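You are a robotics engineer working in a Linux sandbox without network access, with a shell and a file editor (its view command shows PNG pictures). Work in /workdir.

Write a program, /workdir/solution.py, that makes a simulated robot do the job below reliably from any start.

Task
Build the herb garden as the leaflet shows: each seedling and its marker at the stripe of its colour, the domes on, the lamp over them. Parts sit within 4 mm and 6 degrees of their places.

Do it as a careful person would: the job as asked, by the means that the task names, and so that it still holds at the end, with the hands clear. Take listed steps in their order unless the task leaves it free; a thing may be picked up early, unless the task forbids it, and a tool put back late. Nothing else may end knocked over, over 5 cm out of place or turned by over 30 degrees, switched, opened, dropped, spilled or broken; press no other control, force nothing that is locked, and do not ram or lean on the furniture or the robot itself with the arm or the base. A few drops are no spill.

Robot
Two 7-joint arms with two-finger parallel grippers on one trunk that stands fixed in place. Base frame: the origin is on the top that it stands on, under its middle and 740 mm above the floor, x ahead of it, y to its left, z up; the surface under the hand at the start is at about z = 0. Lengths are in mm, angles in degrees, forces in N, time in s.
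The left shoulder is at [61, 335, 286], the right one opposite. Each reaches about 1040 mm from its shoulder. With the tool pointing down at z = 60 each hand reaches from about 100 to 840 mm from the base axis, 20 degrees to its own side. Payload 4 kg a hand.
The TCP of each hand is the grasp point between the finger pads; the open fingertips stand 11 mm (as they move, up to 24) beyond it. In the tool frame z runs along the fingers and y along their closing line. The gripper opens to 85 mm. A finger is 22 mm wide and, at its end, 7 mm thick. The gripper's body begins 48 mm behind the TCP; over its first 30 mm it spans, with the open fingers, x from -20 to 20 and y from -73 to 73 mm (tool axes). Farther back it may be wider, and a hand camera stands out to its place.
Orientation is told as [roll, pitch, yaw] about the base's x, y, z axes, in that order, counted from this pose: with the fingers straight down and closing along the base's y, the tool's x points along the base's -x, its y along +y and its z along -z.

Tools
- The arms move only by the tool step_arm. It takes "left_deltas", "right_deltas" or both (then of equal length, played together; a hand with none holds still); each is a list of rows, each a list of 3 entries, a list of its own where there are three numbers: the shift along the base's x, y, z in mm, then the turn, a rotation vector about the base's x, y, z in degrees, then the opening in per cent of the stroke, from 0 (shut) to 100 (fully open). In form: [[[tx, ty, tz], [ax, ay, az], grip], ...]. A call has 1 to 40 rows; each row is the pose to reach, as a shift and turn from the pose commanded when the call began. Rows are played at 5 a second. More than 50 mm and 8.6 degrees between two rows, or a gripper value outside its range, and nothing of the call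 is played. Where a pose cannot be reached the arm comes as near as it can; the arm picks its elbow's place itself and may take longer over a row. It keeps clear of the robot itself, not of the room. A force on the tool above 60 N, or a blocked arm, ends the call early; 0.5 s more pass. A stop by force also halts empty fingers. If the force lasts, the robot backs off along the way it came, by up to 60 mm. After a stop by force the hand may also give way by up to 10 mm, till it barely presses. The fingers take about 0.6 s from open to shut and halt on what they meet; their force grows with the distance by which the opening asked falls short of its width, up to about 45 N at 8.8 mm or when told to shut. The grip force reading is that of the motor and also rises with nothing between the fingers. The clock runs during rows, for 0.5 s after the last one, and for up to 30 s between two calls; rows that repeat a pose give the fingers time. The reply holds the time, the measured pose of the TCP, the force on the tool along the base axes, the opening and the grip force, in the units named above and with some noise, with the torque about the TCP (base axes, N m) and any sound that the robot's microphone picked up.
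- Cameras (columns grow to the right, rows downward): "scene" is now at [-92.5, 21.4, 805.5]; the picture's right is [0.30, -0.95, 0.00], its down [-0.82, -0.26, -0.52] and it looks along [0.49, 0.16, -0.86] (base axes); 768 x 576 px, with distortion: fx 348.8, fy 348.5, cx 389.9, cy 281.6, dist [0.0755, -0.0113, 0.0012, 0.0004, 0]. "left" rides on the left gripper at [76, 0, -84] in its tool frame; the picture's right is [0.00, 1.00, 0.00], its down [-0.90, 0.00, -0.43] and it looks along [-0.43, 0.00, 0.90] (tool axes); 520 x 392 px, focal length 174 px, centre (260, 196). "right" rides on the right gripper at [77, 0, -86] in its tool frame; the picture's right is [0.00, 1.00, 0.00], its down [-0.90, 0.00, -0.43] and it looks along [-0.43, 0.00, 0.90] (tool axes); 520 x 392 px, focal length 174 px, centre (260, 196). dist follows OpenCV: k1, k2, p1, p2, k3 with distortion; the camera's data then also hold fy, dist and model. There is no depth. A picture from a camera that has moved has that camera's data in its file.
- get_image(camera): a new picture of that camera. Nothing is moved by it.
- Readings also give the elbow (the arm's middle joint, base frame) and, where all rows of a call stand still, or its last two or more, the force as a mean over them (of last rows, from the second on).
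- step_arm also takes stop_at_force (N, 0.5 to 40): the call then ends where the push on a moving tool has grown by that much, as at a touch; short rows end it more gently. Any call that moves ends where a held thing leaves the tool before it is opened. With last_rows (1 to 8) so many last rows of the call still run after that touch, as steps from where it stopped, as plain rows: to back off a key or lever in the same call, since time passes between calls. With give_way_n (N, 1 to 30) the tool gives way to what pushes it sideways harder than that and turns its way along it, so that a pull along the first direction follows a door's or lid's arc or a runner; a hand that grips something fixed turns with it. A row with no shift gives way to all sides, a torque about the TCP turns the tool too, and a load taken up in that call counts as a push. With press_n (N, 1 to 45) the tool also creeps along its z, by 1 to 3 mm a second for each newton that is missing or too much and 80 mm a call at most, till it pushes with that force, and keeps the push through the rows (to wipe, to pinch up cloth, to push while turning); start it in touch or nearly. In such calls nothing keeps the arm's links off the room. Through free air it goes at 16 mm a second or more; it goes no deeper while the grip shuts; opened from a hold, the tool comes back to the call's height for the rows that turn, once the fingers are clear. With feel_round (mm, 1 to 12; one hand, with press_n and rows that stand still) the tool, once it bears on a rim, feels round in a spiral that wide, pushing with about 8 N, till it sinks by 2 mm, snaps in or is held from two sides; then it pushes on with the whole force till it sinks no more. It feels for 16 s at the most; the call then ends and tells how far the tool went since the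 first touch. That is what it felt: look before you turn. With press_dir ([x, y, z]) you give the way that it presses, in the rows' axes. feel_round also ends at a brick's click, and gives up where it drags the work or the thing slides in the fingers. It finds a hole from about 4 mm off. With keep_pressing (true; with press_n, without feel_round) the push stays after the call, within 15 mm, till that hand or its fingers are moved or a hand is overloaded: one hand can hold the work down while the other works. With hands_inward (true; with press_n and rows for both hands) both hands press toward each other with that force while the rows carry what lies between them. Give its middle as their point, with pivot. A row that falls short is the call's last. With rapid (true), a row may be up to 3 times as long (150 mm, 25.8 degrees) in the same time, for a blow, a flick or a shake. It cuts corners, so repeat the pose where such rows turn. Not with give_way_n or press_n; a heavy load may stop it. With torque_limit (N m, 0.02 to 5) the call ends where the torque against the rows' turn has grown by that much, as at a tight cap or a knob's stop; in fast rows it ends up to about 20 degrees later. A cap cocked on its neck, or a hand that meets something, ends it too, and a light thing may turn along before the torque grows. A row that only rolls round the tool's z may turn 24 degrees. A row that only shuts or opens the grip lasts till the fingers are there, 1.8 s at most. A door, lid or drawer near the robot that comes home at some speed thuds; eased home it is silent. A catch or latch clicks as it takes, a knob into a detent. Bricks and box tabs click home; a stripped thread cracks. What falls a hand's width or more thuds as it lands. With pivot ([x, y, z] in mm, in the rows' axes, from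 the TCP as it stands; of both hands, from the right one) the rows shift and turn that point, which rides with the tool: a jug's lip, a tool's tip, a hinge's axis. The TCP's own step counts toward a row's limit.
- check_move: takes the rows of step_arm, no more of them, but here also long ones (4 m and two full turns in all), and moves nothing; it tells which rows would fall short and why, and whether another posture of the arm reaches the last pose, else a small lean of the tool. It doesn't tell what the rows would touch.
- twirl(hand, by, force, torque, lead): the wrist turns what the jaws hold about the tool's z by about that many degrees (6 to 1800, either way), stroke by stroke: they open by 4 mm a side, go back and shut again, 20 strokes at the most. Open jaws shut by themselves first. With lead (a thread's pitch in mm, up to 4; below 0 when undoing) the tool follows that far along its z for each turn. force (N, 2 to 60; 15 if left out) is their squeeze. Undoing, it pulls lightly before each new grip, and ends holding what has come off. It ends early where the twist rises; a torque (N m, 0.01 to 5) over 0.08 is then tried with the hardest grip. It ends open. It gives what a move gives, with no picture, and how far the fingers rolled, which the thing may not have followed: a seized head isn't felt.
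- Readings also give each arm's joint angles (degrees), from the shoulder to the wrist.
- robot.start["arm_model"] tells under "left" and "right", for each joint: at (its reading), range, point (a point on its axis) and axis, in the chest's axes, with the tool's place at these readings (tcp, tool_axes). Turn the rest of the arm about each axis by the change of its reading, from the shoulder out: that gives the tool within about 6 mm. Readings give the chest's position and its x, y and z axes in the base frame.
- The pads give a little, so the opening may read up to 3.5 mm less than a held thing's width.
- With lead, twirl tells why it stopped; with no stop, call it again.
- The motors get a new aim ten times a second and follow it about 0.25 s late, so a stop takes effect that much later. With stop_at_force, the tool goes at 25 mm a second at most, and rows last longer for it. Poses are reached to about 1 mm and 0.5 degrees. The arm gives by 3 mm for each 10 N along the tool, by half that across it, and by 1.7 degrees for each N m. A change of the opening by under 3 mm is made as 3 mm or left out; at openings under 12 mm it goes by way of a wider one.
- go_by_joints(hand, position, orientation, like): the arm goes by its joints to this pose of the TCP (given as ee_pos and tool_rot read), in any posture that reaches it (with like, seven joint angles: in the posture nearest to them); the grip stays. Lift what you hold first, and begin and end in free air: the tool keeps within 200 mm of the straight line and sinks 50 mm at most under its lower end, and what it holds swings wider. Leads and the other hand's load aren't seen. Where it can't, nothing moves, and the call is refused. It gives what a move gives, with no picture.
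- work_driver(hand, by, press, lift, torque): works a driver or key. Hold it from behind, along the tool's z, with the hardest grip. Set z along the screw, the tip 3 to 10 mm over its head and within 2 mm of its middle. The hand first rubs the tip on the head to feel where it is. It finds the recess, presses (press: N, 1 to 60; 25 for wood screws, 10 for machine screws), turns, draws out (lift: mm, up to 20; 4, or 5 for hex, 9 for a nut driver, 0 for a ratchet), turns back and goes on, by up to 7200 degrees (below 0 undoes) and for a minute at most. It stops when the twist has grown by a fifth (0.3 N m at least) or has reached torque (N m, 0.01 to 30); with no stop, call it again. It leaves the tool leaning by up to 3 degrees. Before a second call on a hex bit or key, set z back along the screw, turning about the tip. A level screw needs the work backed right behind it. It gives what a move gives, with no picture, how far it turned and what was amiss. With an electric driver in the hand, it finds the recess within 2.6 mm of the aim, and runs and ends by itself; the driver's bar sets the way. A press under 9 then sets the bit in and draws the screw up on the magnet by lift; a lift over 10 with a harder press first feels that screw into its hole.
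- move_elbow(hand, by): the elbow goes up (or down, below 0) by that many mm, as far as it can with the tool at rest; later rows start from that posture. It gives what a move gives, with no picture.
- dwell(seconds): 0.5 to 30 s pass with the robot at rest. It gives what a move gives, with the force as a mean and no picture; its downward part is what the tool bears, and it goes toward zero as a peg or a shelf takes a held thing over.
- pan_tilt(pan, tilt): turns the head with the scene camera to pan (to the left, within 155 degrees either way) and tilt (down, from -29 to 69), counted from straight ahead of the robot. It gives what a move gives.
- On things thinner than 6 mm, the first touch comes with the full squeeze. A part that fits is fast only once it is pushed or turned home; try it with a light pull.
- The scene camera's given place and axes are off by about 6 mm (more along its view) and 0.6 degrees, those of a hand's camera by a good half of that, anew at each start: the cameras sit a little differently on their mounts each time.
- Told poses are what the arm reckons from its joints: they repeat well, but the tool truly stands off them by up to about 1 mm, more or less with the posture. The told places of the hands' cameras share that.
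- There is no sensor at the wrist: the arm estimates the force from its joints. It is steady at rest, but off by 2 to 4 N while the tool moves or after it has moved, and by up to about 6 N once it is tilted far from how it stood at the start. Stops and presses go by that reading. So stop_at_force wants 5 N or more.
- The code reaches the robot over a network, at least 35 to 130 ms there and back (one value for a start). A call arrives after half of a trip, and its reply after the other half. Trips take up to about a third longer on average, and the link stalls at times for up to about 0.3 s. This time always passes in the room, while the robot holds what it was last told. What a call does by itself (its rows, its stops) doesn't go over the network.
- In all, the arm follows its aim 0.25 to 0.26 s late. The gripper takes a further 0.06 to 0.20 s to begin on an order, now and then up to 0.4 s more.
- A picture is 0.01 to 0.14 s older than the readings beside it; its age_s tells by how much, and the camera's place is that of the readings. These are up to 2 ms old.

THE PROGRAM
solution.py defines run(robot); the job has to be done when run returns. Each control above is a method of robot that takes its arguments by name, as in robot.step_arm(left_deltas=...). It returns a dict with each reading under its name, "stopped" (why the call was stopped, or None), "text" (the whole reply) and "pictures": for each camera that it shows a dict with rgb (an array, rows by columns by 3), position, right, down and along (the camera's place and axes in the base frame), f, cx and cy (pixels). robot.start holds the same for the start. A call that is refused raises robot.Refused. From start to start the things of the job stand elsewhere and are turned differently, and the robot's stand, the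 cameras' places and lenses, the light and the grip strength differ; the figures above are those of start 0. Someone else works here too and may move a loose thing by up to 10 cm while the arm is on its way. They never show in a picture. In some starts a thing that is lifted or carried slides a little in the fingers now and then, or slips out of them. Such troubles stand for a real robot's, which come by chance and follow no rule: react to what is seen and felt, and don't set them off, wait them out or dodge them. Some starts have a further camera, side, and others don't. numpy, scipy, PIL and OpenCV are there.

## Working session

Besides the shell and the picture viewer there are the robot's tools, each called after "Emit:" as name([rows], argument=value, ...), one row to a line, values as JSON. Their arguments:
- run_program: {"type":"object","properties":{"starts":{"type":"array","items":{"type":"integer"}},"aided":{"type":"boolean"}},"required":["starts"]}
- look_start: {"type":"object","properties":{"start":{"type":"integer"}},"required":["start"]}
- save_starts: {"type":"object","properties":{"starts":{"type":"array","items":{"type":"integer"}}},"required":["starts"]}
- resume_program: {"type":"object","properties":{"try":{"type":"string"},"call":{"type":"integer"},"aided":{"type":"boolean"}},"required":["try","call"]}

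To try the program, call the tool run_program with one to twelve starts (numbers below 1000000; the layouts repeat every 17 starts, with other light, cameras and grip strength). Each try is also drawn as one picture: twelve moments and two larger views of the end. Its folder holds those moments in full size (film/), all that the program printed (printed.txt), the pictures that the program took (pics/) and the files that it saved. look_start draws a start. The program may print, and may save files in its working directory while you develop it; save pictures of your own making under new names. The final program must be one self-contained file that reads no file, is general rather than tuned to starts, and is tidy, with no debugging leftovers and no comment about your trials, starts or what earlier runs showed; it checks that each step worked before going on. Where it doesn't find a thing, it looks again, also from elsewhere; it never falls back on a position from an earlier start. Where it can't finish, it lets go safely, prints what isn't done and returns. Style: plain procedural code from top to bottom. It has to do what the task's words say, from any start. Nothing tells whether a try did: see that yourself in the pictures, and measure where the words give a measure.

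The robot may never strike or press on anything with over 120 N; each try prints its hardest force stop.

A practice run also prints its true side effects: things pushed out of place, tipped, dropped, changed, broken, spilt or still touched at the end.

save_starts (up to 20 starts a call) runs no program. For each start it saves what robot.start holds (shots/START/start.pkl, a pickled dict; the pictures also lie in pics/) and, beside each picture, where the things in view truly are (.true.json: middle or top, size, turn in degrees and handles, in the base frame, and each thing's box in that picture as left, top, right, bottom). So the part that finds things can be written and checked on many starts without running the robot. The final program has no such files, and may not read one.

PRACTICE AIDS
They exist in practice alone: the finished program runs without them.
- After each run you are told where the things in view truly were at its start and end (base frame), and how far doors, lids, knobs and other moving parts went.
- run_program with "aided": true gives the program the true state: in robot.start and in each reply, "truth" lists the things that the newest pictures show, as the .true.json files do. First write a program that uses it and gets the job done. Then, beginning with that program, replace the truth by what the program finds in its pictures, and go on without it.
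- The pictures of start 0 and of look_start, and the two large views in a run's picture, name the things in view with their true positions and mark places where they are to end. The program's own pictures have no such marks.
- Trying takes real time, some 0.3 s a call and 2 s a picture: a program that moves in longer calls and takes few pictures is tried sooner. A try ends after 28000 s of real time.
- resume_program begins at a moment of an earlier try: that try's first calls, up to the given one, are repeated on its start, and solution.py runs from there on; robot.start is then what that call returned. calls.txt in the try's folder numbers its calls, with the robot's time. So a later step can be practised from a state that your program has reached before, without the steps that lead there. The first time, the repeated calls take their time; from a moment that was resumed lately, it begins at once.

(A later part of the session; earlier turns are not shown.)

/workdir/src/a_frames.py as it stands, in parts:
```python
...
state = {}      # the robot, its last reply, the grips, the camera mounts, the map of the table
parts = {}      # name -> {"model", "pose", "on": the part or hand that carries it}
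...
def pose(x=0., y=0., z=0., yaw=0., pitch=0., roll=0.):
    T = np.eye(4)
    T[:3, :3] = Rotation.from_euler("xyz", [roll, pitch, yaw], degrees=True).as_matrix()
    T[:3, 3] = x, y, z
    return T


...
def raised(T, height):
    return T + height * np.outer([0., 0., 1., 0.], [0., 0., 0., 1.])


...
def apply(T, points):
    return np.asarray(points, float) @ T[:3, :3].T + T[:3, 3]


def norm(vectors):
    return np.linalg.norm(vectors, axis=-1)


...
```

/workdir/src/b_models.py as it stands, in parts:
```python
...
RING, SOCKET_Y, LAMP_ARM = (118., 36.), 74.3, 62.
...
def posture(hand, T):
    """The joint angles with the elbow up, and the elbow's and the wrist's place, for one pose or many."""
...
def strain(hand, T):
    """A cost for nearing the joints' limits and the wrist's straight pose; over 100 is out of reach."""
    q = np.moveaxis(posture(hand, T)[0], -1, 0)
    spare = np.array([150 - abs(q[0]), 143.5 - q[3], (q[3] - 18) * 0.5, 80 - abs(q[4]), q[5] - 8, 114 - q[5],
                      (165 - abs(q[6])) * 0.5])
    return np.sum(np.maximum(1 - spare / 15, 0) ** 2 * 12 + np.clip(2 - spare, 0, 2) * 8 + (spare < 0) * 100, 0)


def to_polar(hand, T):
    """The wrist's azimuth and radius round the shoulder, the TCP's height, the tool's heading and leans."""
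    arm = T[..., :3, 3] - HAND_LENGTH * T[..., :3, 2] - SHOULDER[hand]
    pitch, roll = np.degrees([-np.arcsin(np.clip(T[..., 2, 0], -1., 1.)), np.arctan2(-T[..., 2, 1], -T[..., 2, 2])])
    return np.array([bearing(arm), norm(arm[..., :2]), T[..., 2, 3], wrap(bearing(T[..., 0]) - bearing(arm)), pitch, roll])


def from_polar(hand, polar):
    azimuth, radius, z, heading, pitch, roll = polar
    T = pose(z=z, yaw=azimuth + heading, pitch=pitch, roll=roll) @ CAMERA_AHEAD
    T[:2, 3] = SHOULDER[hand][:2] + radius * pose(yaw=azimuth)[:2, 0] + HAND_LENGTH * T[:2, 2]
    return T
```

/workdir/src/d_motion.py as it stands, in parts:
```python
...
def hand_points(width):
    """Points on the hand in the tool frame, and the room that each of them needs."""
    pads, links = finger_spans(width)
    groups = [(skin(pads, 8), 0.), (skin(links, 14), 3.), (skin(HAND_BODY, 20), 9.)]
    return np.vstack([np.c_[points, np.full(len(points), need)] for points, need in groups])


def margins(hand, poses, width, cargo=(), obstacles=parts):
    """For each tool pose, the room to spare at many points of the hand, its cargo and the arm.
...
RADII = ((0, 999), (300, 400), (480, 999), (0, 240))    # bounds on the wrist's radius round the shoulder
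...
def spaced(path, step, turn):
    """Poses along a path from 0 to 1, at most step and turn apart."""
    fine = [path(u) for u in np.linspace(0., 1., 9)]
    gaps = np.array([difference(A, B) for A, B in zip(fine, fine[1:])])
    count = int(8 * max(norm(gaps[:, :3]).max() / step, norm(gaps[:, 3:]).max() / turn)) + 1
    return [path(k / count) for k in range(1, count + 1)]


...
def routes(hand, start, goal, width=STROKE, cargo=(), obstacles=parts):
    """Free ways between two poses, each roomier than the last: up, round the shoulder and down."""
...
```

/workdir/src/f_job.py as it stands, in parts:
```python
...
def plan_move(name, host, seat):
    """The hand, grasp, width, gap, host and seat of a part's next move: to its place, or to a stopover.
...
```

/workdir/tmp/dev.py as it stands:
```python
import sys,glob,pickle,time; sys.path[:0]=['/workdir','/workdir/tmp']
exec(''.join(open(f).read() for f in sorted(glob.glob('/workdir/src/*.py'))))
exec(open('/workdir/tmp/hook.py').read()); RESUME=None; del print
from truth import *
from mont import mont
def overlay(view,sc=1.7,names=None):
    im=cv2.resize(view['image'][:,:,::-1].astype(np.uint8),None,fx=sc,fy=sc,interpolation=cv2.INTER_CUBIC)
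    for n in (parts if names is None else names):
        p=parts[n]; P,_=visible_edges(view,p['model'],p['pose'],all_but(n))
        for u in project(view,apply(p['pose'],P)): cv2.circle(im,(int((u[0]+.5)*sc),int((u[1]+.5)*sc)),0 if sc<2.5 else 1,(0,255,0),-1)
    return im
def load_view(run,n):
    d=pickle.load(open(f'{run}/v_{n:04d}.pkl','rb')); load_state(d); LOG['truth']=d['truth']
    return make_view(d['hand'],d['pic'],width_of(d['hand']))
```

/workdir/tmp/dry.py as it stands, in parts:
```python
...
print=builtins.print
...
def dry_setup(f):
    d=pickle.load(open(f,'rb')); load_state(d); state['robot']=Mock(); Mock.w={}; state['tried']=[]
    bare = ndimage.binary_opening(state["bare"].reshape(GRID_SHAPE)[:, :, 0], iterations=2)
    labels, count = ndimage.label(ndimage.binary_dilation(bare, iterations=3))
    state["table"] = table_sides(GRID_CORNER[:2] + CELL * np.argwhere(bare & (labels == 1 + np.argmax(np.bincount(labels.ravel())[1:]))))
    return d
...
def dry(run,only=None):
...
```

Emit:
run_program(starts=[119,120,121,122,124,128,130,133], aided=true)

```text
start 119: the program ran to its end; ended at 943 s after 541 calls; force stops 0; side effects: none; picture: runs/024_start119/film.png
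truly, at the start (base frame, mm): herb garden tank middle [329.0, 195.0, 31.0], turned -85.0 degrees; water level float middle [375.0, 372.0, 37.0], turned 75.0 degrees; planting deck middle [162.0, 507.0, 11.0], turned 168.0 degrees; wick pot middle [335.0, -16.0, 26.0], turned -165.0 degrees; basil seedling middle [281.0, -123.0, 40.0], turned -97.0 degrees; basil marker middle [475.0, 458.0, 33.0], turned -99.0 degrees; seedling dome middle [500.0, 11.0, 30.0], turned 72.0 degrees; wick pot middle [154.0, -2.0, 26.0], turned -74.0 degrees; thyme seedling middle [372.0, -147.0, 40.0], turned -106.0 degrees; thyme marker middle [490.0, 561.0, 33.0], turned -99.0 degrees; seedling dome middle [464.0, -124.0, 30.0], turned 57.0 degrees; wick pot middle [310.0, -288.0, 26.0], turned 147.0 degrees; chives seedling middle [405.0, -19.0, 40.0], turned 175.0 degrees; chives marker middle [482.0, 510.0, 33.0], turned -99.0 degrees; seedling dome middle [575.0, -164.0, 30.0], turned 86.0 degrees; lamp post middle [498.0, 611.0, 101.0], turned -99.0 degrees
truly, at the end (base frame, mm): herb garden tank middle [329.0, 196.0, 31.0], turned -85.0 degrees; planting deck middle [317.0, 195.0, 63.0], turned -85.0 degrees; wick pot middle [337.0, 117.0, 46.0], turned -138.0 degrees; basil seedling middle [322.0, 276.0, 64.0], turned -56.0 degrees; basil marker middle [339.0, 525.0, 5.0], turned 149.0 degrees; seedling dome middle [329.0, 196.0, 91.0], turned 85.0 degrees; wick pot middle [322.0, 276.0, 46.0], turned -12.0 degrees; thyme seedling middle [329.0, 196.0, 64.0], turned -77.0 degrees; thyme marker middle [275.0, 192.0, 61.0], turned -85.0 degrees; seedling dome middle [322.0, 276.0, 91.0], turned 96.0 degrees; wick pot middle [329.0, 196.0, 46.0], turned 101.0 degrees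; chives seedling middle [336.0, 117.0, 64.0], turned 178.0 degrees; chives marker middle [499.0, 521.0, 47.0], turned -71.0 degrees; seedling dome middle [336.0, 117.0, 91.0], turned 133.0 degrees; lamp post middle [389.0, 202.0, 115.0], turned -175.0 degrees; grow lamp head middle [354.0, 199.0, 200.0], turned -85.0 degrees
deck: it is no longer where it was
basil marker: it has slipped out of the fingers
basil marker: it has slipped out of the fingers
basil marker: it has slipped out of the fingers
basil marker: its place cannot be reached with this hold
basil marker: its place cannot be reached with this hold
thyme marker: it has slipped out of the fingers
chives marker: it has slipped out of the fingers
chives marker: no hand can take it to its place
chives marker: it is not between the fingers
chives marker: no hand can take it to its place
dome 1: it has slipped out of the fingers
lamp: it has slipped out of the fingers
The herb garden is built.
== end t 943 wall 1596

start 120: the program ran to its end; ended at 934 s after 485 calls; force stops 0; side effects: none; picture: runs/024_start120/film.png
truly, at the start (base frame, mm): herb garden tank middle [264.0, -56.0, 31.0], turned -105.0 degrees; water level float middle [487.0, 355.0, 37.0], turned 94.0 degrees; planting deck middle [200.0, 274.0, 11.0], turned -96.0 degrees; wick pot middle [215.0, -367.0, 26.0], turned -67.0 degrees; basil seedling middle [285.0, -284.0, 40.0], turned -118.0 degrees; basil marker middle [353.0, 212.0, 33.0], turned -117.0 degrees; seedling dome middle [455.0, -215.0, 30.0], turned -97.0 degrees; wick pot middle [586.0, -346.0, 26.0], turned 109.0 degrees; thyme seedling middle [328.0, -396.0, 40.0], turned -28.0 degrees; thyme marker middle [401.0, 305.0, 33.0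], turned -117.0 degrees; seedling dome middle [438.0, -328.0, 30.0], turned -83.0 degrees; wick pot middle [554.0, -464.0, 26.0], turned 124.0 degrees; chives seedling middle [353.0, -274.0, 40.0], turned -18.0 degrees; chives marker middle [377.0, 259.0, 33.0], turned -117.0 degrees; seedling dome middle [312.0, -523.0, 30.0], turned -121.0 degrees; lamp post middle [424.0, 349.0, 101.0], turned -117.0 degrees
truly, at the end (base frame, mm): herb garden tank middle [264.0, -55.0, 31.0], turned -105.0 degrees; water level float middle [487.0, 355.0, 37.0], turned 94.0 degrees; planting deck middle [254.0, -51.0, 63.0], turned -105.0 degrees; wick pot middle [286.0, 23.0, 46.0], turned -59.0 degrees; basil seedling middle [285.0, 22.0, 64.0], turned -117.0 degrees; basil marker middle [241.0, 64.0, 64.0], turned -27.0 degrees; seedling dome middle [264.0, -54.0, 91.0], turned -55.0 degrees; wick pot middle [245.0, -132.0, 46.0], turned 156.0 degrees; thyme seedling middle [264.0, -55.0, 64.0], turned 45.0 degrees; thyme marker middle [396.0, 208.0, 17.0], turned -112.0 degrees; seedling dome middle [286.0, 23.0, 91.0], turned -22.0 degrees; wick pot middle [265.0, -55.0, 46.0], turned -156.0 degrees; chives seedling middle [244.0, -133.0, 64.0], turned 16.0 degrees; chives marker middle [377.0, 258.0, 33.0], turned -118.0 degrees; seedling dome middle [245.0, -132.0, 91.0], turned -38.0 degrees; lamp post middle [323.0, -71.0, 115.0], turned 165.0 degrees
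float: no free way for the left hand
float: no free way for the left hand
float: no free way for the left hand
float: no free way for the left hand
pot 2: it has slipped out of the fingers
basil marker: it has slipped out of the fingers
basil marker: the fingers did not get hold of it
basil marker: the fingers did not get hold of it
basil marker: it, or something beside it, is not where it was first seen
thyme marker: it has slipped out of the fingers
thyme marker: it is no longer where it was
thyme marker: no hand can take it to its place
thyme marker: no hand can take it to its place
chives marker: it has slipped out of the fingers
chives marker: no hand can take it to its place
chives marker: no hand can take it to its place
chives marker: no hand can take it to its place
The herb garden is built.
== end t 934 wall 1664

start 121: the program ran to its end; ended at 316 s after 146 calls; force stops 0; side effects: none; picture: runs/024_start121/film.png
truly, at the start (base frame, mm): herb garden tank middle [190.0, 157.0, 31.0], turned 169.0 degrees; water level float middle [313.0, 22.0, 37.0], turned -166.0 degrees; planting deck middle [144.0, 460.0, 11.0], turned 6.0 degrees; wick pot middle [202.0, -428.0, 26.0], turned -103.0 degrees; basil seedling middle [353.0, -194.0, 40.0], turned -103.0 degrees; basil marker middle [494.0, 345.0, 33.0], turned -118.0 degrees; seedling dome middle [365.0, -100.0, 30.0], turned -72.0 degrees; wick pot middle [216.0, -86.0, 26.0], turned 147.0 degrees; thyme seedling middle [194.0, -211.0, 40.0], turned -118.0 degrees; thyme marker middle [543.0, 436.0, 33.0], turned -118.0 degrees; seedling dome middle [551.0, -216.0, 30.0], turned -108.0 degrees; wick pot middle [516.0, -415.0, 26.0], turned 127.0 degrees; chives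 seedling middle [119.0, -2.0, 40.0], turned 159.0 degrees; chives marker middle [518.0, 390.0, 33.0], turned -118.0 degrees; seedling dome middle [425.0, -313.0, 30.0], turned 169.0 degrees; lamp post middle [567.0, 480.0, 101.0], turned -118.0 degrees
truly, at the end (base frame, mm): herb garden tank middle [190.0, 157.0, 31.0], turned 169.0 degrees; water level float middle [368.0, 280.0, 9.0], turned 34.0 degrees; planting deck middle [144.0, 460.0, 11.0], turned 6.0 degrees; wick pot middle [202.0, -428.0, 26.0], turned -103.0 degrees; basil seedling middle [353.0, -194.0, 40.0], turned -103.0 degrees; basil marker middle [494.0, 345.0, 33.0], turned -118.0 degrees; seedling dome middle [365.0, -100.0, 30.0], turned -72.0 degrees; wick pot middle [216.0, -86.0, 26.0], turned 147.0 degrees; thyme seedling middle [194.0, -211.0, 40.0], turned -118.0 degrees; thyme marker middle [543.0, 436.0, 33.0], turned -118.0 degrees; seedling dome middle [551.0, -216.0, 30.0], turned -108.0 degrees; wick pot middle [516.0, -415.0, 26.0], turned 127.0 degrees; chives seedling middle [119.0, -2.0, 40.0], turned 159.0 degrees; chives marker middle [518.0, 390.0, 33.0], turned -118.0 degrees; seedling dome middle [425.0, -313.0, 30.0], turned 169.0 degrees; lamp post middle [567.0, 480.0, 101.0], turned -118.0 degrees
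float: it has slipped out of the fingers
float: it has slipped out of the fingers
float: the fingers did not get hold of it
float: the right hand did not arrive: out of reach
deck: no free way for the right hand
deck: no free way for the right hand
deck: no free way for the right hand
deck: no free way for the right hand
The herb garden is not finished: not done: deck, pot 1, pot 2, pot 3, basil seedling, thyme seedling, chives seedling, basil marker, thyme marker, chives marker, dome 1, dome 2, dome 3, post, lamp
The right hand is not at rest: no free way for the right hand
== end t 316 wall 520

start 122: the program ran to its end; ended at 1071 s after 569 calls; force stops 0; side effects: none; picture: runs/024_start122/film.png
truly, at the start (base frame, mm): herb garden tank middle [300.0, -220.0, 31.0], turned 67.0 degrees; water level float middle [480.0, -36.0, 37.0], turned -169.0 degrees; planting deck middle [240.0, 153.0, 11.0], turned -34.0 degrees; wick pot middle [212.0, -455.0, 26.0], turned 44.0 degrees; basil seedling middle [305.0, -490.0, 40.0], turned -180.0 degrees; basil marker middle [446.0, 44.0, 33.0], turned -104.0 degrees; seedling dome middle [480.0, -408.0, 30.0], turned 62.0 degrees; wick pot middle [251.0, -576.0, 26.0], turned -155.0 degrees; thyme seedling middle [390.0, -583.0, 40.0], turned 53.0 degrees; thyme marker middle [471.0, 145.0, 33.0], turned -104.0 degrees; seedling dome middle [535.0, -552.0, 30.0], turned 32.0 degrees; wick pot middle [275.0, -707.0, 26.0], turned 101.0 degrees; chives seedling middle [316.0, -429.0, 40.0], turned -16.0 degrees; chives marker middle [459.0, 95.0, 33.0], turned -104.0 degrees; seedling dome middle [519.0, -715.0, 30.0], turned -163.0 degrees; lamp post middle [484.0, 194.0, 101.0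], turned -104.0 degrees
truly, at the end (base frame, mm): herb garden tank middle [300.0, -220.0, 31.0], turned 67.0 degrees; planting deck middle [312.0, -226.0, 63.0], turned 67.0 degrees; wick pot middle [269.0, -295.0, 46.0], turned 90.0 degrees; basil seedling middle [269.0, -295.0, 64.0], turned 175.0 degrees; basil marker middle [319.0, -317.0, 61.0], turned 67.0 degrees; seedling dome middle [270.0, -295.0, 91.0], turned 28.0 degrees; wick pot middle [332.0, -147.0, 46.0], turned -62.0 degrees; thyme seedling middle [301.0, -221.0, 64.0], turned 111.0 degrees; thyme marker middle [425.0, 48.0, 35.0], turned 78.0 degrees; seedling dome middle [301.0, -221.0, 91.0], turned 82.0 degrees; wick pot middle [301.0, -222.0, 46.0], turned -174.0 degrees; chives seedling middle [331.0, -149.0, 64.0], turned 36.0 degrees; chives marker middle [444.0, 99.0, 33.0], turned -111.0 degrees; seedling dome middle [331.0, -147.0, 91.0], turned -97.0 degrees; lamp post middle [480.0, 195.0, 101.0], turned -110.0 degrees; grow lamp head middle [511.0, -212.0, 13.0], turned -93.0 degrees
deck: it has slipped out of the fingers
basil marker: it has slipped out of the fingers
thyme marker: it has slipped out of the fingers
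thyme marker: its place cannot be reached with this hold
thyme marker: its place cannot be reached with this hold
thyme marker: the fingers did not get hold of it
thyme marker: the fingers did not get hold of it
chives marker: it, or something beside it, is not where it was first seen
chives marker: the left hand did not arrive: out of reach
chives marker: the left hand did not arrive: out of reach
chives marker: the left hand did not arrive: out of reach
dome 3: it has slipped out of the fingers
post: the fingers did not get hold of it
post: it, or something beside it, is not where it was first seen
post: it is no longer where it was
post: it is no longer where it was
The herb garden is not finished: not done: post, lamp
== end t 1071 wall 1816

start 124: the program ran to its end; ended at 1035 s after 574 calls; force stops 0; side effects: none; picture: runs/024_start124/film.png
truly, at the start (base frame, mm): herb garden tank middle [237.0, -30.0, 31.0], turned -82.0 degrees; water level float middle [-13.0, 177.0, 37.0], turned -41.0 degrees; planting deck middle [198.0, 281.0, 11.0], turned -92.0 degrees; wick pot middle [359.0, -472.0, 26.0], turned -127.0 degrees; basil seedling middle [211.0, -227.0, 40.0], turned -107.0 degrees; basil marker middle [313.0, 238.0, 33.0], turned -94.0 degrees; seedling dome middle [356.0, -232.0, 30.0], turned 110.0 degrees; wick pot middle [23.0, -427.0, 26.0], turned 83.0 degrees; thyme seedling middle [259.0, -379.0, 40.0], turned 79.0 degrees; thyme marker middle [321.0, 342.0, 33.0], turned -94.0 degrees; seedling dome middle [348.0, -330.0, 30.0], turned -95.0 degrees; wick pot middle [50.0, -204.0, 26.0], turned -77.0 degrees; chives seedling middle [231.0, -310.0, 40.0], turned -53.0 degrees; chives marker middle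 [317.0, 290.0, 33.0], turned -94.0 degrees; seedling dome middle [472.0, -373.0, 30.0], turned 19.0 degrees; lamp post middle [324.0, 392.0, 101.0], turned -94.0 degrees
truly, at the end (base frame, mm): herb garden tank middle [237.0, -30.0, 31.0], turned -82.0 degrees; water level float middle [278.0, -143.0, 45.0], turned -76.0 degrees; planting deck middle [224.0, -31.0, 63.0], turned -82.0 degrees; wick pot middle [225.0, 50.0, 46.0], turned -38.0 degrees; basil seedling middle [225.0, 50.0, 64.0], turned -85.0 degrees; basil marker middle [171.0, 43.0, 61.0], turned -82.0 degrees; seedling dome middle [225.0, 50.0, 91.0], turned 158.0 degrees; wick pot middle [248.0, -109.0, 46.0], turned -66.0 degrees; thyme seedling middle [236.0, -30.0, 64.0], turned 129.0 degrees; thyme marker middle [182.0, -38.0, 61.0], turned -81.0 degrees; seedling dome middle [248.0, -108.0, 91.0], turned -52.0 degrees; wick pot middle [236.0, -30.0, 46.0], turned -115.0 degrees; chives seedling middle [247.0, -109.0, 64.0], turned -38.0 degrees; chives marker middle [313.0, 291.0, 33.0], turned -94.0 degrees; seedling dome middle [236.0, -29.0, 91.0], turned 84.0 degrees; lamp post middle [297.0, -22.0, 115.0], turned -172.0 degrees
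pot 2: it is not between the fingers
pot 3: it is no longer where it was
basil marker: it has slipped out of the fingers
thyme marker: it has slipped out of the fingers
thyme marker: its place cannot be reached with this hold
chives marker: it has slipped out of the fingers
chives marker: the fingers did not get hold of it
chives marker: no hand can take it to its place
chives marker: no hand can take it to its place
dome 3: it has slipped out of the fingers
The herb garden is built.
== end t 1035 wall 1768

start 128: the program ran to its end; ended at 953 s after 516 calls; force stops 0; side effects: none; picture: runs/024_start128/film.png
truly, at the start (base frame, mm): herb garden tank middle [311.0, -183.0, 31.0], turned -95.0 degrees; water level float middle [558.0, 3.0, 37.0], turned -108.0 degrees; planting deck middle [232.0, 143.0, 11.0], turned 47.0 degrees; wick pot middle [201.0, -395.0, 26.0], turned 159.0 degrees; basil seedling middle [323.0, -514.0, 40.0], turned 120.0 degrees; basil marker middle [453.0, 43.0, 33.0], turned -89.0 degrees; seedling dome middle [522.0, -368.0, 30.0], turned 110.0 degrees; wick pot middle [575.0, -579.0, 26.0], turned -180.0 degrees; thyme seedling middle [347.0, -587.0, 40.0], turned -99.0 degrees; thyme marker middle [452.0, 147.0, 33.0], turned -89.0 degrees; seedling dome middle [443.0, -528.0, 30.0], turned -32.0 degrees; wick pot middle [170.0, -496.0, 26.0], turned 118.0 degrees; chives seedling middle [348.0, -382.0, 40.0], turned -111.0 degrees; chives marker middle [452.0, 95.0, 33.0], turned -89.0 degrees; seedling dome middle [484.0, -647.0, 30.0], turned 85.0 degrees; lamp post middle [451.0, 197.0, 101.0], turned -89.0 degrees
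truly, at the end (base frame, mm): herb garden tank middle [311.0, -182.0, 31.0], turned -95.0 degrees; water level float middle [324.0, -302.0, 45.0], turned -123.0 degrees; planting deck middle [298.0, -180.0, 63.0], turned -95.0 degrees; wick pot middle [310.0, -182.0, 46.0], turned -148.0 degrees; basil seedling middle [318.0, -102.0, 64.0], turned -156.0 degrees; basil marker middle [264.0, -96.0, 61.0], turned 84.0 degrees; seedling dome middle [311.0, -182.0, 91.0], turned 156.0 degrees; wick pot middle [318.0, -101.0, 46.0], turned -104.0 degrees; thyme seedling middle [310.0, -181.0, 64.0], turned -25.0 degrees; thyme marker middle [307.0, 78.0, 5.0], turned -118.0 degrees; seedling dome middle [318.0, -101.0, 91.0], turned 34.0 degrees; wick pot middle [303.0, -261.0, 46.0], turned 169.0 degrees; chives seedling middle [302.0, -261.0, 64.0], turned -83.0 degrees; chives marker middle [452.0, 96.0, 33.0], turned -88.0 degrees; seedling dome middle [303.0, -261.0, 91.0], turned -142.0 degrees; lamp post middle [371.0, -188.0, 115.0], turned -95.0 degrees
float: it has slipped out of the fingers
basil marker: it has slipped out of the fingers
thyme marker: it has slipped out of the fingers
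thyme marker: the fingers did not get hold of it
thyme marker: the fingers did not get hold of it
thyme marker: it, or something beside it, is not where it was first seen
chives marker: it has slipped out of the fingers
chives marker: no hand can take it to its place
chives marker: no hand can take it to its place
chives marker: no hand can take it to its place
The herb garden is built.
== end t 953 wall 1755

start 130: the program ran to its end; ended at 1175 s after 650 calls; force stops 0; side effects: none; picture: runs/024_start130/film.png
truly, at the start (base frame, mm): herb garden tank middle [223.0, 226.0, 31.0], turned -95.0 degrees; water level float middle [441.0, 357.0, 37.0], turned -112.0 degrees; planting deck middle [103.0, 483.0, 11.0], turned 176.0 degrees; wick pot middle [95.0, 6.0, 26.0], turned -21.0 degrees; basil seedling middle [266.0, -82.0, 40.0], turned 1.0 degrees; basil marker middle [392.0, 499.0, 33.0], turned -89.0 degrees; seedling dome middle [478.0, 14.0, 30.0], turned -6.0 degrees; wick pot middle [60.0, -131.0, 26.0], turned -111.0 degrees; thyme seedling middle [298.0, -272.0, 40.0], turned 135.0 degrees; thyme marker middle [390.0, 603.0, 33.0], turned -89.0 degrees; seedling dome middle [358.0, -153.0, 30.0], turned 42.0 degrees; wick pot middle [180.0, -146.0, 26.0], turned 135.0 degrees; chives seedling middle [387.0, -37.0, 40.0], turned 117.0 degrees; chives marker middle [391.0, 551.0, 33.0], turned -89.0 degrees; seedling dome middle [470.0, -153.0, 30.0], turned -26.0 degrees; lamp post middle [390.0, 653.0, 101.0], turned -89.0 degrees
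truly, at the end (base frame, mm): herb garden tank middle [223.0, 226.0, 31.0], turned -95.0 degrees; water level float middle [236.0, 106.0, 45.0], turned -167.0 degrees; planting deck middle [210.0, 228.0, 63.0], turned -95.0 degrees; wick pot middle [222.0, 227.0, 46.0], turned -99.0 degrees; basil seedling middle [230.0, 307.0, 64.0], turned 24.0 degrees; seedling dome middle [221.0, 228.0, 91.0], turned 16.0 degrees; wick pot middle [215.0, 147.0, 46.0], turned -115.0 degrees; thyme seedling middle [222.0, 227.0, 64.0], turned 101.0 degrees; thyme marker middle [169.0, 232.0, 61.0], turned -96.0 degrees; seedling dome middle [229.0, 308.0, 91.0], turned 89.0 degrees; wick pot middle [229.0, 307.0, 46.0], turned 115.0 degrees; chives seedling middle [214.0, 147.0, 64.0], turned 147.0 degrees; chives marker middle [338.0, 77.0, 5.0], turned 135.0 degrees; seedling dome middle [214.0, 148.0, 91.0], turned 23.0 degrees; lamp post middle [283.0, 221.0, 115.0], turned 175.0 degrees; grow lamp head middle [248.0, 225.0, 200.0], turned -95.0 degrees
pot 1: it has slipped out of the fingers
pot 2: it, or something beside it, is not where it was first seen
pot 2: it, or something beside it, is not where it was first seen
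basil marker: it has slipped out of the fingers
basil marker: no hand can take it to its place
basil marker: no hand can take it to its place
basil marker: no hand can take it to its place
thyme marker: it has slipped out of the fingers
chives marker: it has slipped out of the fingers
chives marker: its place cannot be reached with this hold
chives marker: its place cannot be reached with this hold
chives marker: its place cannot be reached with this hold
The herb garden is built.
== end t 1174 wall 1960

start 133: the program ran to its end; ended at 1139 s after 627 calls; force stops 0; side effects: none; picture: runs/024_start133/film.png
truly, at the start (base frame, mm): herb garden tank middle [291.0, -133.0, 31.0], turned -89.0 degrees; water level float middle [86.0, 178.0, 37.0], turned -119.0 degrees; planting deck middle [263.0, 180.0, 11.0], turned -89.0 degrees; wick pot middle [99.0, -41.0, 26.0], turned 24.0 degrees; basil seedling middle [237.0, -380.0, 40.0], turned -12.0 degrees; basil marker middle [405.0, 168.0, 33.0], turned -105.0 degrees; seedling dome middle [424.0, -274.0, 30.0], turned 106.0 degrees; wick pot middle [627.0, -463.0, 26.0], turned -158.0 degrees; thyme seedling middle [308.0, -419.0, 40.0], turned -145.0 degrees; thyme marker middle [432.0, 268.0, 33.0], turned -105.0 degrees; seedling dome middle [456.0, -376.0, 30.0], turned -83.0 degrees; wick pot middle [78.0, -185.0, 26.0], turned -78.0 degrees; chives seedling middle [320.0, -347.0, 40.0], turned 131.0 degrees; chives marker middle [418.0, 218.0, 33.0], turned -105.0 degrees; seedling dome middle [372.0, -562.0, 30.0], turned 39.0 degrees; lamp post middle [445.0, 317.0, 101.0], turned -105.0 degrees
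truly, at the end (base frame, mm): herb garden tank middle [291.0, -133.0, 31.0], turned -89.0 degrees; water level float middle [317.0, -251.0, 45.0], turned -172.0 degrees; planting deck middle [279.0, -133.0, 63.0], turned -89.0 degrees; wick pot middle [292.0, -212.0, 46.0], turned -28.0 degrees; basil seedling middle [290.0, -53.0, 64.0], turned 54.0 degrees; basil marker middle [235.0, -54.0, 61.0], turned -89.0 degrees; seedling dome middle [292.0, -133.0, 91.0], turned 134.0 degrees; wick pot middle [291.0, -132.0, 46.0], turned -174.0 degrees; thyme seedling middle [291.0, -133.0, 64.0], turned -81.0 degrees; thyme marker middle [237.0, -134.0, 61.0], turned 91.0 degrees; seedling dome middle [291.0, -53.0, 91.0], turned -33.0 degrees; wick pot middle [290.0, -53.0, 46.0], turned -51.0 degrees; chives seedling middle [292.0, -213.0, 64.0], turned 158.0 degrees; chives marker middle [406.0, 90.0, 17.0], turned -88.0 degrees; seedling dome middle [293.0, -213.0, 91.0], turned 112.0 degrees; lamp post middle [353.0, -132.0, 115.0], turned -179.0 degrees
basil marker: it has slipped out of the fingers
thyme marker: it has slipped out of the fingers
chives marker: it has slipped out of the fingers
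chives marker: the fingers did not get hold of it
chives marker: the fingers did not get hold of it
chives marker: no hand can take it to its place
dome 2: the fingers did not get hold of it
post: it has slipped out of the fingers
lamp: it has slipped out of the fingers
lamp: no hand can take it to its place
lamp: no hand can take it to its place
lamp: it does not go into its place
The herb garden is built.
== end t 1139 wall 2182
```

```bash
cd /workdir; grep -c move runs/024_*/log.txt; grep -B14 -A6 -m1 "no free way" runs/024_start120/log.txt | cut -c1-210; echo ------; grep -B12 -A6 -m1 "did not arrive" runs/024_start121/log.txt | cut -c1-210;  echo ------; grep -B10 -A3 -m1 "did not arrive" runs/024_start122/log.txt | cut -c1-210
```

```text
runs/024_start119/log.txt:6
runs/024_start120/log.txt:1
runs/024_start121/log.txt:1
runs/024_start122/log.txt:3
runs/024_start124/log.txt:4
runs/024_start128/log.txt:2
runs/024_start130/log.txt:7
runs/024_start133/log.txt:3
  #42 step r t101 n8 [254.5, -52.6, 191.1] [0.1, 0.0, -122.7] F[-0.7, -1.2, -0.2] w85.1 f0.2 q[24, 17, -38, 115, 13, 53, -11] 
  #43 step r t104 n8 [250.7, -51.4, 171.5] [0.0, -0.1, -80.0] F[1.0, -1.9, -1.5] w85.1 f0.1 q[18, 21, -48, 117, 21, 51, 22] 
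  #44 picture right
  #45 step r t105 n3 [249.6, -51.6, 279.8] [0.1, 0.1, -80.1] F[0.3, -1.0, -1.5] w85.1 f0.1 q[10, 11, -53, 104, 10, 69, 34] 
  #46 go_b r t108 n0 [250.3, -51.6, 280.3] [0.2, -0.3, -80.0] F[1.1, -0.6, -2.3] w85.1 f0.1 q[52, 6, -4, 105, 1, 69, 44] 
  #47 step r t111 n9 [247.6, -54.3, 280.5] [-0.1, 0.0, -15.5] F[-0.9, 1.0, -1.3] w85.1 f0.0 q[46, 6, -10, 106, 1, 69, 108] 
  #48 step r t113 n9 [244.6, -56.3, 190.3] [-0.1, 0.1, 19.7] F[0.6, -0.5, -1.4] w85.1 f0.0 q[48, 12, -10, 117, 3, 51, 141] 
  #49 picture right
    mounts [[-1.58, 2.94, 0.72, 0.07, -0.39, 0.71], [-3.25, 1.32, 0.78, 0.09, -0.18, 0.1]] {'robot': ([0.0, 0.0], 0.0, 0), 'tank': ([252.1, -53.5], -104.6, 16), 'deck': ([201.0, 273.9], -96.0, 15), 'full rack':
== float call 49 t 113 wall 235
    grasp float c13 left [-13, 517, 87, -49, 30, 0] at [2, -7, 87] w7+16 0.5s
  #50 step r t129 n11 [333.4, -162.7, 339.7] [0.0, 0.3, -23.9] F[-1.1, 0.1, -0.9] w85.1 f0.1 q[32, 2, 1, 99, 0, 80, 125] 
  #51 step r t132 n10 [361.2, -378.4, 340.6] [0.0, -0.2, -97.1] F[0.7, -1.4, -1.2] w85.1 f0.0 q[11, -1, 20, 102, 1, 80, 92] 
  #52 step r t134 n10 [246.4, -552.0, 340.2] [-0.1, 0.1, -170.2] F[0.2, -0.8, -1.4] w85.1 f0.0 q[-4, -5, 42, 104, 3, 80, 56] 
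float: no free way for the left hand
    grasp float c16 left [-13, 517, 87, -49, 30, 0] at [2, -7, 87] w7+16 0.6s
float: no free way for the left hand
    grasp float c17 left [-13, 517, 87, 131, -30, 0] at [2, -7, 87] w7+16 1.2s
float: no free way for the left hand
    grasp float c19 left [-13, 517, 87, -49, 30, 0] at [2, -7, 87] w7+16 0.7s
float: no free way for the left hand
------
  #133 step r t290 n7 [374.6, -237.6, 279.1] [0.0, -15.1, 110.7] F[1.2, 0.1, 0.4] w84.8 f0.0 q[-6, 8, -9, 106, -14, 72, -68] 
  #134 step r t292 n7 [244.8, -283.5, 214.5] [0.0, -15.1, 140.0] F[0.7, -0.3, 0.8] w84.8 f0.0 q[-9, 0, -8, 128, -10, 64, -33] 
  #135 picture right
    rec float sp2.0 m0.00 s0.00 n0 d[0.0, 0.0, 0.0, 0.0, 0.0, 0.0]
  #136 step r t295 n7 [193.5, -203.2, 214.5] [0.1, -14.9, -170.0] F[1.1, -2.4, 2.2] w84.8 f0.1 q[9, 2, -25, 126, -6, 66, -21] 
  #137 step r t298 n7 [117.8, -154.9, 215.3] [0.0, -15.1, -120.2] F[0.2, -1.0, -1.0] w84.8 f0.0 q[27, 4, -42, 125, 0, 67, -10] 
  #138 picture right
    rec float sp2.0 m0.00 s0.00 n0 d[0.0, 0.0, 0.0, 0.0, 0.0, 0.0]
  #139 step r t301 n8 [64.6, -169.0, 215.6] [0.2, -15.0, -77.1] F[1.2, -0.9, -0.8] w84.8 f0.1 q[38, 0, -54, 128, 3, 67, 9] 
  #140 step r t303 n7 [3.4, -164.1, 215.8] [-0.2, -15.0, -26.8] F[2.6, 0.0, 1.5] w84.8 f0.1 q[53, 1, -68, 127, 9, 66, 28] 
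  #141 step r t305 n7 [-59.6, -92.7, 194.5] [-0.4, -15.1, -20.1] F[-0.2, 0.8, 0.5] w84.8 f0.1 q[79, 24, -62, 116, 27, 70, 5] 
== found float #141 lost True on None at [-60.0, -24.0, 9.0] tilt 99 true [([368.0, 280.0, 9.0], 99, 34.0)]
float: the right hand did not arrive: out of reach
  #142 step r t307 n6 [-59.5, -92.3, 201.7] [-0.2, -15.0, -20.1] F[-1.6, 0.3, -0.7] w84.8 f0.2 q[71, 36, -82, 116, 37, 80, -10] 
== FAILED float
== deck call 142 t 307 wall 505
    grasp deck c24 left [70, 315, 34, 26, 37, 0] at [40, -24, 34] w6+16 1.2s
deck: no free way for the right hand
  #143 step r t310 n6 [-59.4, -92.4, 201.7] [-0.2, -15.0, -20.1] F[-1.6, 0.2, -0.8] w84.8 f0.1 q[71, 36, -82, 116, 37, 80, -10] 
------
    rec chives marker sp0.8 m0.14 s0.14 n54 d[-0.5, 0.3, 0.1, -0.2, -0.3, -0.2]
    rec thyme marker sp0.8 m0.34 s0.34 n79 d[2.4, -0.3, -0.0, 0.0, -0.0, 0.3]
    rec thyme marker sp3.0 m0.84 s0.84 n91 d[-7.8, 2.0, -0.4, 0.0, -0.0, 1.1]
chives marker: it, or something beside it, is not where it was first seen
  #423 step l t811 n6 [458.2, 93.1, 184.6] [0.1, -15.0, 75.9] F[-1.7, -0.5, -1.2] w20.0 f0.1 q[58, 34, 29, 90, -2, 65, 73] 
    grasp chives marker c5 left [-9, 450, 64, 79, 15, 0] at [3, 0, 55] w4+16 0.0s
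  #424 step l t814 n11 [420.9, 152.1, 254.0] [0.1, -15.2, 134.1] F[-0.5, -0.3, -0.1] w20.0 f0.0 q[56, 30, 43, 86, -12, 85, 34] 
  #425 step l t817 n10 [429.3, 162.1, 254.3] [-0.2, -15.1, -153.8] F[-1.8, -1.0, 0.4] w20.0 f0.0 q[53, 32, 59, 90, -32, 89, -16] 
  #426 step l t820 n10 [482.0, 185.9, 148.8] [0.8, -14.5, -110.7] F[-2.8, 0.2, 48.0] w20.8 f1.6 q[48, 43, 64, 102, -53, 75, -35] 
  #427 move l t822 n0 [482.9, 185.9, 148.5] [1.1, -13.7, -110.4] F[-4.2, 2.5, 47.5] w21.1 f2.6 q[27, 31, 26, 101, -32, 58, -55] 
chives marker: the left hand did not arrive: out of reach
  #428 step l t824 n6 [475.6, 184.5, 184.5] [0.3, -14.9, -110.5] F[-3.0, -0.7, -0.3] w20.0 f0.1 q[27, 28, 26, 99, -30, 64, -57] 
    grasp chives marker c6 left [-9, 450, 64, 79, 15, 0] at [3, 0, 55] w4+16 0.0s
  #429 step l t826 n4 [482.1, 183.4, 148.8] [0.6, -14.2, -110.4] F[-3.7, 2.0, 43.9] w21.1 f2.1 q[26, 31, 25, 101, -32, 59, -55] 
```

```bash
cd /workdir && cat > tmp/t25.py <<'EOF'
import sys
argv=sys.argv[1:]; sys.argv=sys.argv[:1]
exec(open('/workdir/tmp/dry.py').read())
d=dry_setup('runs/024_start120/s_float.pkl')
h,g,w,gap,stop,via=plan_move('float','tank',pose(*RING,8.))
planned=parts['float']['pose']@g
print(to_polar(h,state['tool'][h]).round(),to_polar(h,state['rest'][h]).round(),to_polar(h,planned).round())
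for up in (45,70):
  for W in (23.,85.):
    goal=raised(planned,up); m=margins(h,[state['tool'][h],goal],W)
    print(up,W,m.min(1).round(1),m.argmin(1),m.shape,len(list(routes(h,state['tool'][h],goal,W))))
goal=raised(planned,45); start=state['tool'][h]; W=85.
given = margins(h, [start, goal], W).min(0) - 3
a, b = to_polar(h, start), to_polar(h, goal)
for height, radii in itertools.product(np.arange(max(a[2], b[2]), 520., 35.), RADII):
        reach = np.sqrt(715 ** 2 - (height + 24) ** 2)
        vias = [np.r_[p[0], min(np.clip(p[1], *radii), reach), height, p[3:]] for p in (a, b)]
        poses = []
        for p, q in zip([a] + vias, vias + [b]):
            if norm(q - p) > 0.5:
                poses += spaced(lambda u: from_polar(h, p + u * (q - p)), 44., 7.5)
        M=margins(h,poses,W); spare=M.min(0); k=np.where(spare<given,spare,99).argmin()
        print(height.round(),radii,strain(h,np.array(poses)).max().round(),spare[k].round(1),k,M[:,k].argmin(),len(poses),hand_points(W)[min(k,len(hand_points(W))-1)].round(), apply(poses[M[:,k].argmin()],hand_points(W)[min(k,len(hand_points(W))-1),:3]).round())
print({n:p['pose'][:3,3].round().tolist() for n,p in parts.items() if n in('post','float')})
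EOF
python3 tmp/t25.py 2>&1 | cut -c1-200 | head -30
```

```text
    grasp float c13 left [-13, 517, 87, -49, 30, 0] at [2, -7, 87] w7+16 0.5s
[ 30. 290. 340. -60.  -0.  -0.] [ 30. 290. 340. -60.  -0.  -0.] [-13. 517.  87. -49.  30.   0.]
45 23.0 [23.6 12.3] [660 810] (2, 821) 1
45 85.0 [21.3 11.1] [290 155] (2, 829) 0
70 23.0 [23.6 12.4] [660 784] (2, 821) 1
70 85.0 [21.3  8.6] [290 290] (2, 829) 0
340.0 (0, 999) 0.0 -0.6 369 8 12 [ 20. -73. -48.   3.] [575. 346. 288.]
340.0 (300, 400) 0.0 -2.6 53 11 13 [-11.  42.  11.   0.] [428. 346. 163.]
340.0 (480, 999) 0.0 -71.7 290 4 16 [-20. -73. -95.   3.] [495. 644. 435.]
340.0 (0, 240) 0.0 0.2 52 14 16 [-11.  42.   3.   0.] [415. 346. 160.]
375.0 (0, 999) 3.0 -0.8 310 11 14 [ -7. -73. -95.   3.] [575. 346. 298.]
375.0 (300, 400) 0.0 -0.6 59 12 14 [-11.  50.  11.   0.] [424. 342. 163.]
375.0 (480, 999) 3.0 -71.7 290 4 17 [-20. -73. -95.   3.] [495. 644. 470.]
375.0 (0, 240) 0.0 -1.2 52 15 17 [-11.  42.   3.   0.] [418. 345. 161.]
410.0 (0, 999) 18.0 -0.8 310 13 16 [ -7. -73. -95.   3.] [575. 346. 297.]
410.0 (300, 400) 2.0 -0.6 59 13 15 [-11.  50.  11.   0.] [424. 342. 168.]
410.0 (480, 999) 18.0 -71.7 290 4 18 [-20. -73. -95.   3.] [495. 644. 505.]
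410.0 (0, 240) 2.0 -1.2 52 15 17 [-11.  42.   3.   0.] [418. 345. 165.]
445.0 (0, 999) 138.0 -0.8 310 15 18 [ -7. -73. -95.   3.] [575. 346. 296.]
445.0 (300, 400) 8.0 -1.1 59 15 17 [-11.  50.  11.   0.] [426. 342. 167.]
445.0 (480, 999) 138.0 -71.7 290 4 19 [-20. -73. -95.   3.] [495. 644. 540.]
445.0 (0, 240) 8.0 -3.4 53 17 19 [-11.  42.  11.   0.] [420. 348. 159.]
480.0 (0, 999) 153.0 1.3 331 16 19 [  7. -73. -83.   3.] [576. 341. 287.]
480.0 (300, 400) 134.0 -0.6 59 17 19 [-11.  50.  11.   0.] [427. 341. 167.]
480.0 (480, 999) 153.0 -71.7 290 5 20 [-20. -73. -95.   3.] [495. 644. 575.]
480.0 (0, 240) 133.0 -4.7 53 19 21 [-11.  42.  11.   0.] [422. 348. 159.]
515.0 (0, 999) 163.0 6.1 155 17 19 [-11.  56.   4.   0.] [431. 333. 176.]
515.0 (300, 400) 149.0 0.6 59 18 20 [-11.  50.  11.   0.] [428. 341. 166.]
515.0 (480, 999) 163.0 -66.9 290 5 21 [-20. -73. -95.   3.] [487. 639. 610.]
515.0 (0, 240) 146.0 -4.7 53 20 22 [-11.  42.  11.   0.] [422. 348. 163.]
```

```bash
cd /workdir && cat > tmp/t25.py <<'EOF'
import sys
argv=sys.argv[1:]; sys.argv=sys.argv[:1]
exec(open('/workdir/tmp/dry.py').read())
d=dry_setup('runs/024_start121/s_deck.pkl'); h='right'
goal=state['rest'][h]; start=state['tool'][h]; W=85.
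print(to_polar(h,start).round(),to_polar(h,goal).round(),strain(h,start),state['reply']['right_elbow'],posture(h,start)[1], posture(h,start)[0].round())
given = margins(h, [start, goal], W).min(0) - 3
print(given.min(),given.argmin(),len(given))
a, b = to_polar(h, start), to_polar(h, goal)
for height, radii in itertools.product(np.arange(max(a[2], b[2]), 420., 35.), RADII):
        reach = np.sqrt(715 ** 2 - (height + 24) ** 2)
        vias = [np.r_[p[0], min(np.clip(p[1], *radii), reach), height, p[3:]] for p in (a, b)]
        poses = []
        for p, q in zip([a] + vias, vias + [b]):
            if norm(q - p) > 0.5:
                poses += spaced(lambda u: from_polar(h, p + u * (q - p)), 44., 7.5)
        M=margins(h,poses,W); spare=M.min(0); k=np.where(spare<given,spare,99).argmin()
        print(height.round(),radii,strain(h,np.array(poses)).max().round(),spare[k].round(1),k,M[:,k].argmin(),len(poses),hand_points(W)[min(k,len(hand_points(W))-1)].round(), apply(poses[M[:,k].argmin()],hand_points(W)[min(k,len(hand_points(W))-1),:3]).round())
EOF
python3 tmp/t25.py 2>&1 | cut -c1-200 | head -30; grep -vE "^  #.*step" runs/024_start121/log.txt | sed -n '/== float/,/== deck/p' | cut -c1-150 | head -90
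```

```text
[126. 330. 202.  34.  15.   0.] [-30. 290. 340.  60.  -0.  -0.] 0.0 [151.1, -103.0, 628.0] [   9.87098623 -261.32887873  698.32554988] [126.  12.  -0. 117.   9.  64.  29.]
14.142597355620364 404 829
340.0 (0, 999) 0.0 -76.2 828 6 22 [  85.   48. -140.    9.] [  0.  54. 458.]
340.0 (300, 400) 0.0 -76.1 828 6 23 [  85.   48. -140.    9.] [  0.  56. 458.]
340.0 (480, 999) 0.0 -76.5 400 32 38 [-20.  73. -95.   3.] [ 495. -643.  435.]
340.0 (0, 240) 0.0 -5.3 808 6 24 [  85.   48. -190.    9.] [  7. -20. 507.]
375.0 (0, 999) 0.0 -76.2 828 6 23 [  85.   48. -140.    9.] [  0.  54. 493.]
375.0 (300, 400) 0.0 -76.1 828 6 23 [  85.   48. -140.    9.] [  0.  56. 493.]
375.0 (480, 999) 1.0 -76.5 400 33 39 [-20.  73. -95.   3.] [ 495. -643.  470.]
375.0 (0, 240) 0.0 -5.3 808 7 25 [  85.   48. -190.    9.] [  7. -20. 542.]
410.0 (0, 999) 1.0 -76.2 828 7 25 [  85.   48. -140.    9.] [  0.  54. 528.]
410.0 (300, 400) 1.0 -76.1 828 7 25 [  85.   48. -140.    9.] [  0.  56. 528.]
410.0 (480, 999) 6.0 -76.5 400 33 39 [-20.  73. -95.   3.] [ 495. -643.  505.]
410.0 (0, 240) 1.0 -5.3 808 8 26 [  85.   48. -190.    9.] [  7. -20. 577.]
== float call 49 t 118 wall 264
    grasp float c6 right [46, 374, 87, -132, 15, 0] at [-1, -3, 86] w7+16 0.3s
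  #51 go_b r t136 n0 [200.3, 123.4, 280.2] [0.2, -14.8, 99.8] F[0.6, -0.6, -0.5] w23.5 f0.1 q[68, 16, 1, 95, -10, 57, -143] 
  #53 picture right
    rec float sp0.8 m0.82 s0.87 n96 d[0.0, -0.3, -0.0, 0.0, 0.0, -0.0]
    rec float sp3.0 m0.82 s0.87 n96 d[0.0, -0.3, -0.1, 0.0, 0.0, -0.0]
    rec tank sp0.8 m0.87 s0.87 n204 d[0.1, -0.5, -0.9, 0.1, 0.1, -0.3]
    rec tank sp3.0 m0.92 s0.92 n175 d[0.1, -0.4, -1.8, -0.1, -0.1, -0.3]
    rec lamp sp0.8 m0.76 s0.76 n120 d[-0.2, -0.1, -0.4, -0.0, -0.0, 0.2]
    rec lamp sp3.0 m0.76 s0.76 n120 d[-0.2, 0.3, -0.5, -0.0, -0.0, 0.6]
    rec pot 1 sp0.8 m0.91 s0.91 n138 d[0.2, -0.5, -0.1, -0.0, -0.0, 0.0]
    rec float sp0.8 m0.82 s0.87 n96 d[0.0, -0.0, -0.0, -0.0, 0.0, -0.0]
    rec float sp3.0 m0.82 s0.87 n96 d[-0.0, -0.0, -0.1, 0.0, 0.0, -0.0]
    rec chives seedling sp0.8 m1.00 s1.00 n130 d[0.2, -0.6, -0.1, -0.0, 0.0, -0.0]
  #56 picture right
    rec float sp0.8 m0.72 s0.79 n98 d[-0.3, 0.2, -0.1, 0.0, -0.0, -0.0]
    rec float sp3.0 m0.72 s0.80 n98 d[-0.3, 0.4, -0.3, 0.0, -0.0, 0.0]
float: it has slipped out of the fingers
  #64 picture right
    rec float sp2.0 m0.52 s0.52 n65 d[-0.4, 1.0, 1.4, -1.5, -0.3, -0.0]
  #67 picture right
    pin float m0.67 [205.0, 145.0, 27.0] tilt 112 free
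== found float #67 lost False on None at [210.0, 179.0, 13.0] tilt 112 true [([211.0, 182.0, 17.0], 99, 156.0)]
    grasp float c15 right [73, 504, 43, 8, 0, 0] at [0, 18, 1] w25+16 6.7s VIA robot [320.0, 330.0, 15.0] 45 tilt 99
  #69 picture right
    rec float sp0.8 m0.74 s0.74 n64 d[0.2, -0.0, -0.0, -0.0, -0.0, -0.4]
    rec float sp3.0 m0.86 s0.86 n64 d[-0.8, 0.1, -0.1, -0.0, -0.0, -2.9]
    rec tank sp0.8 m0.83 s0.83 n244 d[-0.1, 0.5, -0.1, -0.0, 0.0, 0.4]
    rec tank sp3.0 m0.83 s0.83 n244 d[-0.1, 0.4, -0.2, -0.0, 0.1, 0.4]
    rec float sp0.8 m0.87 s0.87 n61 d[-0.1, 0.0, -0.0, -0.0, -0.0, -0.1]
    rec float sp3.0 m0.87 s0.87 n61 d[-0.2, 0.0, -0.1, -0.0, -0.0, -0.3]
  #72 picture right
    rec float sp0.8 m0.54 s0.65 n73 d[0.5, 2.0, -0.5, -0.0, -0.0, -0.0]
    rec float sp3.0 m0.53 s0.64 n73 d[0.6, 2.4, -0.3, 0.0, -0.0, 0.1]
    rec float sp6.0 m0.53 s0.64 n73 d[2.1, -0.1, -0.2, 0.0, -0.0, 2.3]
    rec float sp3.0 m0.53 s0.64 n73 d[-0.0, -0.2, -0.2, 0.0, -0.0, 0.0]
    rec float sp6.0 m0.36 s0.44 n52 d[2.1, 3.4, 0.1, -0.0, 0.0, -0.9]
    rec float sp3.0 m0.33 s0.40 n51 d[0.6, 4.6, 0.1, -0.0, -0.0, 0.7]
  #78 picture right
    held float [0.59, 0.57, 0.91] d[-2.1, 0.1, 7.7, 0.1, 14.8, -0.4] SLID
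  #80 picture right
    held float [0.92, 0.92, 0.92] d[0.0, 0.1, 0.0, 0.0, 0.0, -0.1]
  #83 picture right
    held float [0.91, 0.91, 0.91] d[-0.2, 0.0, 0.2, 0.0, -0.2, -0.1]
   depth 0 [ 0.2  1.  -4.   0.1 -0.3  0. ] False
  #87 picture right
    held float [0.89, 0.89, 0.89] d[-0.2, 0.1, 0.2, 0.0, -0.1, -0.1]
   depth 0 [ 0.2  0.2 -3.8 -0.1 -0.2  0. ] True
    grasp float c49 right [43, 651, 28, 92, -52, 0] at [0, 23, 62] w7+16 2.6s
  #95 move r t219 n0 [365.5, 284.6, 125.4] [-0.4, 52.0, -45.4] F[-0.1, -0.1, -0.3] w23.1 f0.1 q[41, 64, -4, 56, -52, 73, 114] 
  #96 picture right
    rec float sp0.8 m0.67 s0.61 n79 d[2.2, -1.5, -0.2, 0.0, 0.0, -0.5]
    rec float sp3.0 m0.82 s0.82 n79 d[2.9, -1.4, -0.4, 0.0, 0.0, -1.4]
    rec float sp0.8 m0.81 s0.81 n79 d[0.1, -0.0, -0.1, 0.0, 0.0, -0.1]
    rec float sp3.0 m0.81 s0.81 n79 d[0.1, 0.0, -0.3, 0.0, 0.0, -0.2]
  #99 picture right
    rec float sp0.8 m0.80 s0.80 n87 d[0.3, -0.0, -0.3, 0.0, 0.0, -0.0]
    rec float sp3.0 m0.82 s0.86 n87 d[0.0, 0.3, -0.9, 0.0, 0.0, -0.1]
float: it has slipped out of the fingers
  #109 picture left
    rec float sp2.0 m0.66 s0.66 n17 d[1.4, -3.7, 0.6, 2.9, 1.6, -0.0]
== found float #109 lost False on tank at [70.0, 157.0, 45.0] tilt 0 true [([368.0, 280.0, 9.0], 99, 34.0)]
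    grasp float c9 right [79, 458, 94, 74, -15, 0] at [-3, 1, 86] w7+16 0.2s
  #114 picture right
    rec tank sp0.8 m0.85 s0.85 n142 d[0.8, -0.7, -0.0, -0.0, -0.0, -0.2]
    rec tank sp3.0 m0.84 s0.84 n141 d[0.9, -0.8, -0.0, -0.0, -0.1, -0.2]
    rec float sp0.8 m0.41 s0.41 n28 d[-0.6, -0.1, -0.0, 0.1, -0.6, 0.0]
  #117 picture right
    rec tank sp0.8 m0.80 s0.80 n128 d[-0.2, 0.5, -0.3, -0.0, -0.1, 0.0]
    rec tank sp3.0 m0.84 s0.84 n128 d[0.0, 0.8, -1.0, -0.0, -0.2, 0.2]
    rec float sp0.8 m0.30 s0.30 n37 d[0.2, 0.2, 0.0, -0.1, 0.1, -0.0]
float: the fingers did not get hold of it
  #125 picture right
    rec float sp2.0 m0.00 s0.00 n0 d[0.0, 0.0, 0.0, 0.0, 0.0, 0.0]
  #130 picture right
    pin float m0.00 
  #132 go_b r t288 n0 [605.8, -170.8, 279.6] [0.1, -14.9, 60.0] F[0.1, 0.7, -0.4] w84.8 f0.1 q[10, 30, -1, 74, -12, 67, -126] 
  #135 picture right
    rec float sp2.0 m0.00 s0.00 n0 d[0.0, 0.0, 0.0, 0.0, 0.0, 0.0]
  #138 picture right
    rec float sp2.0 m0.00 s0.00 n0 d[0.0, 0.0, 0.0, 0.0, 0.0, 0.0]
== found float #141 lost True on None at [-60.0, -24.0, 9.0] tilt 99 true [([368.0, 280.0, 9.0], 99, 34.0)]
float: the right hand did not arrive: out of reach
== FAILED float
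== deck call 142 t 307 wall 505
```

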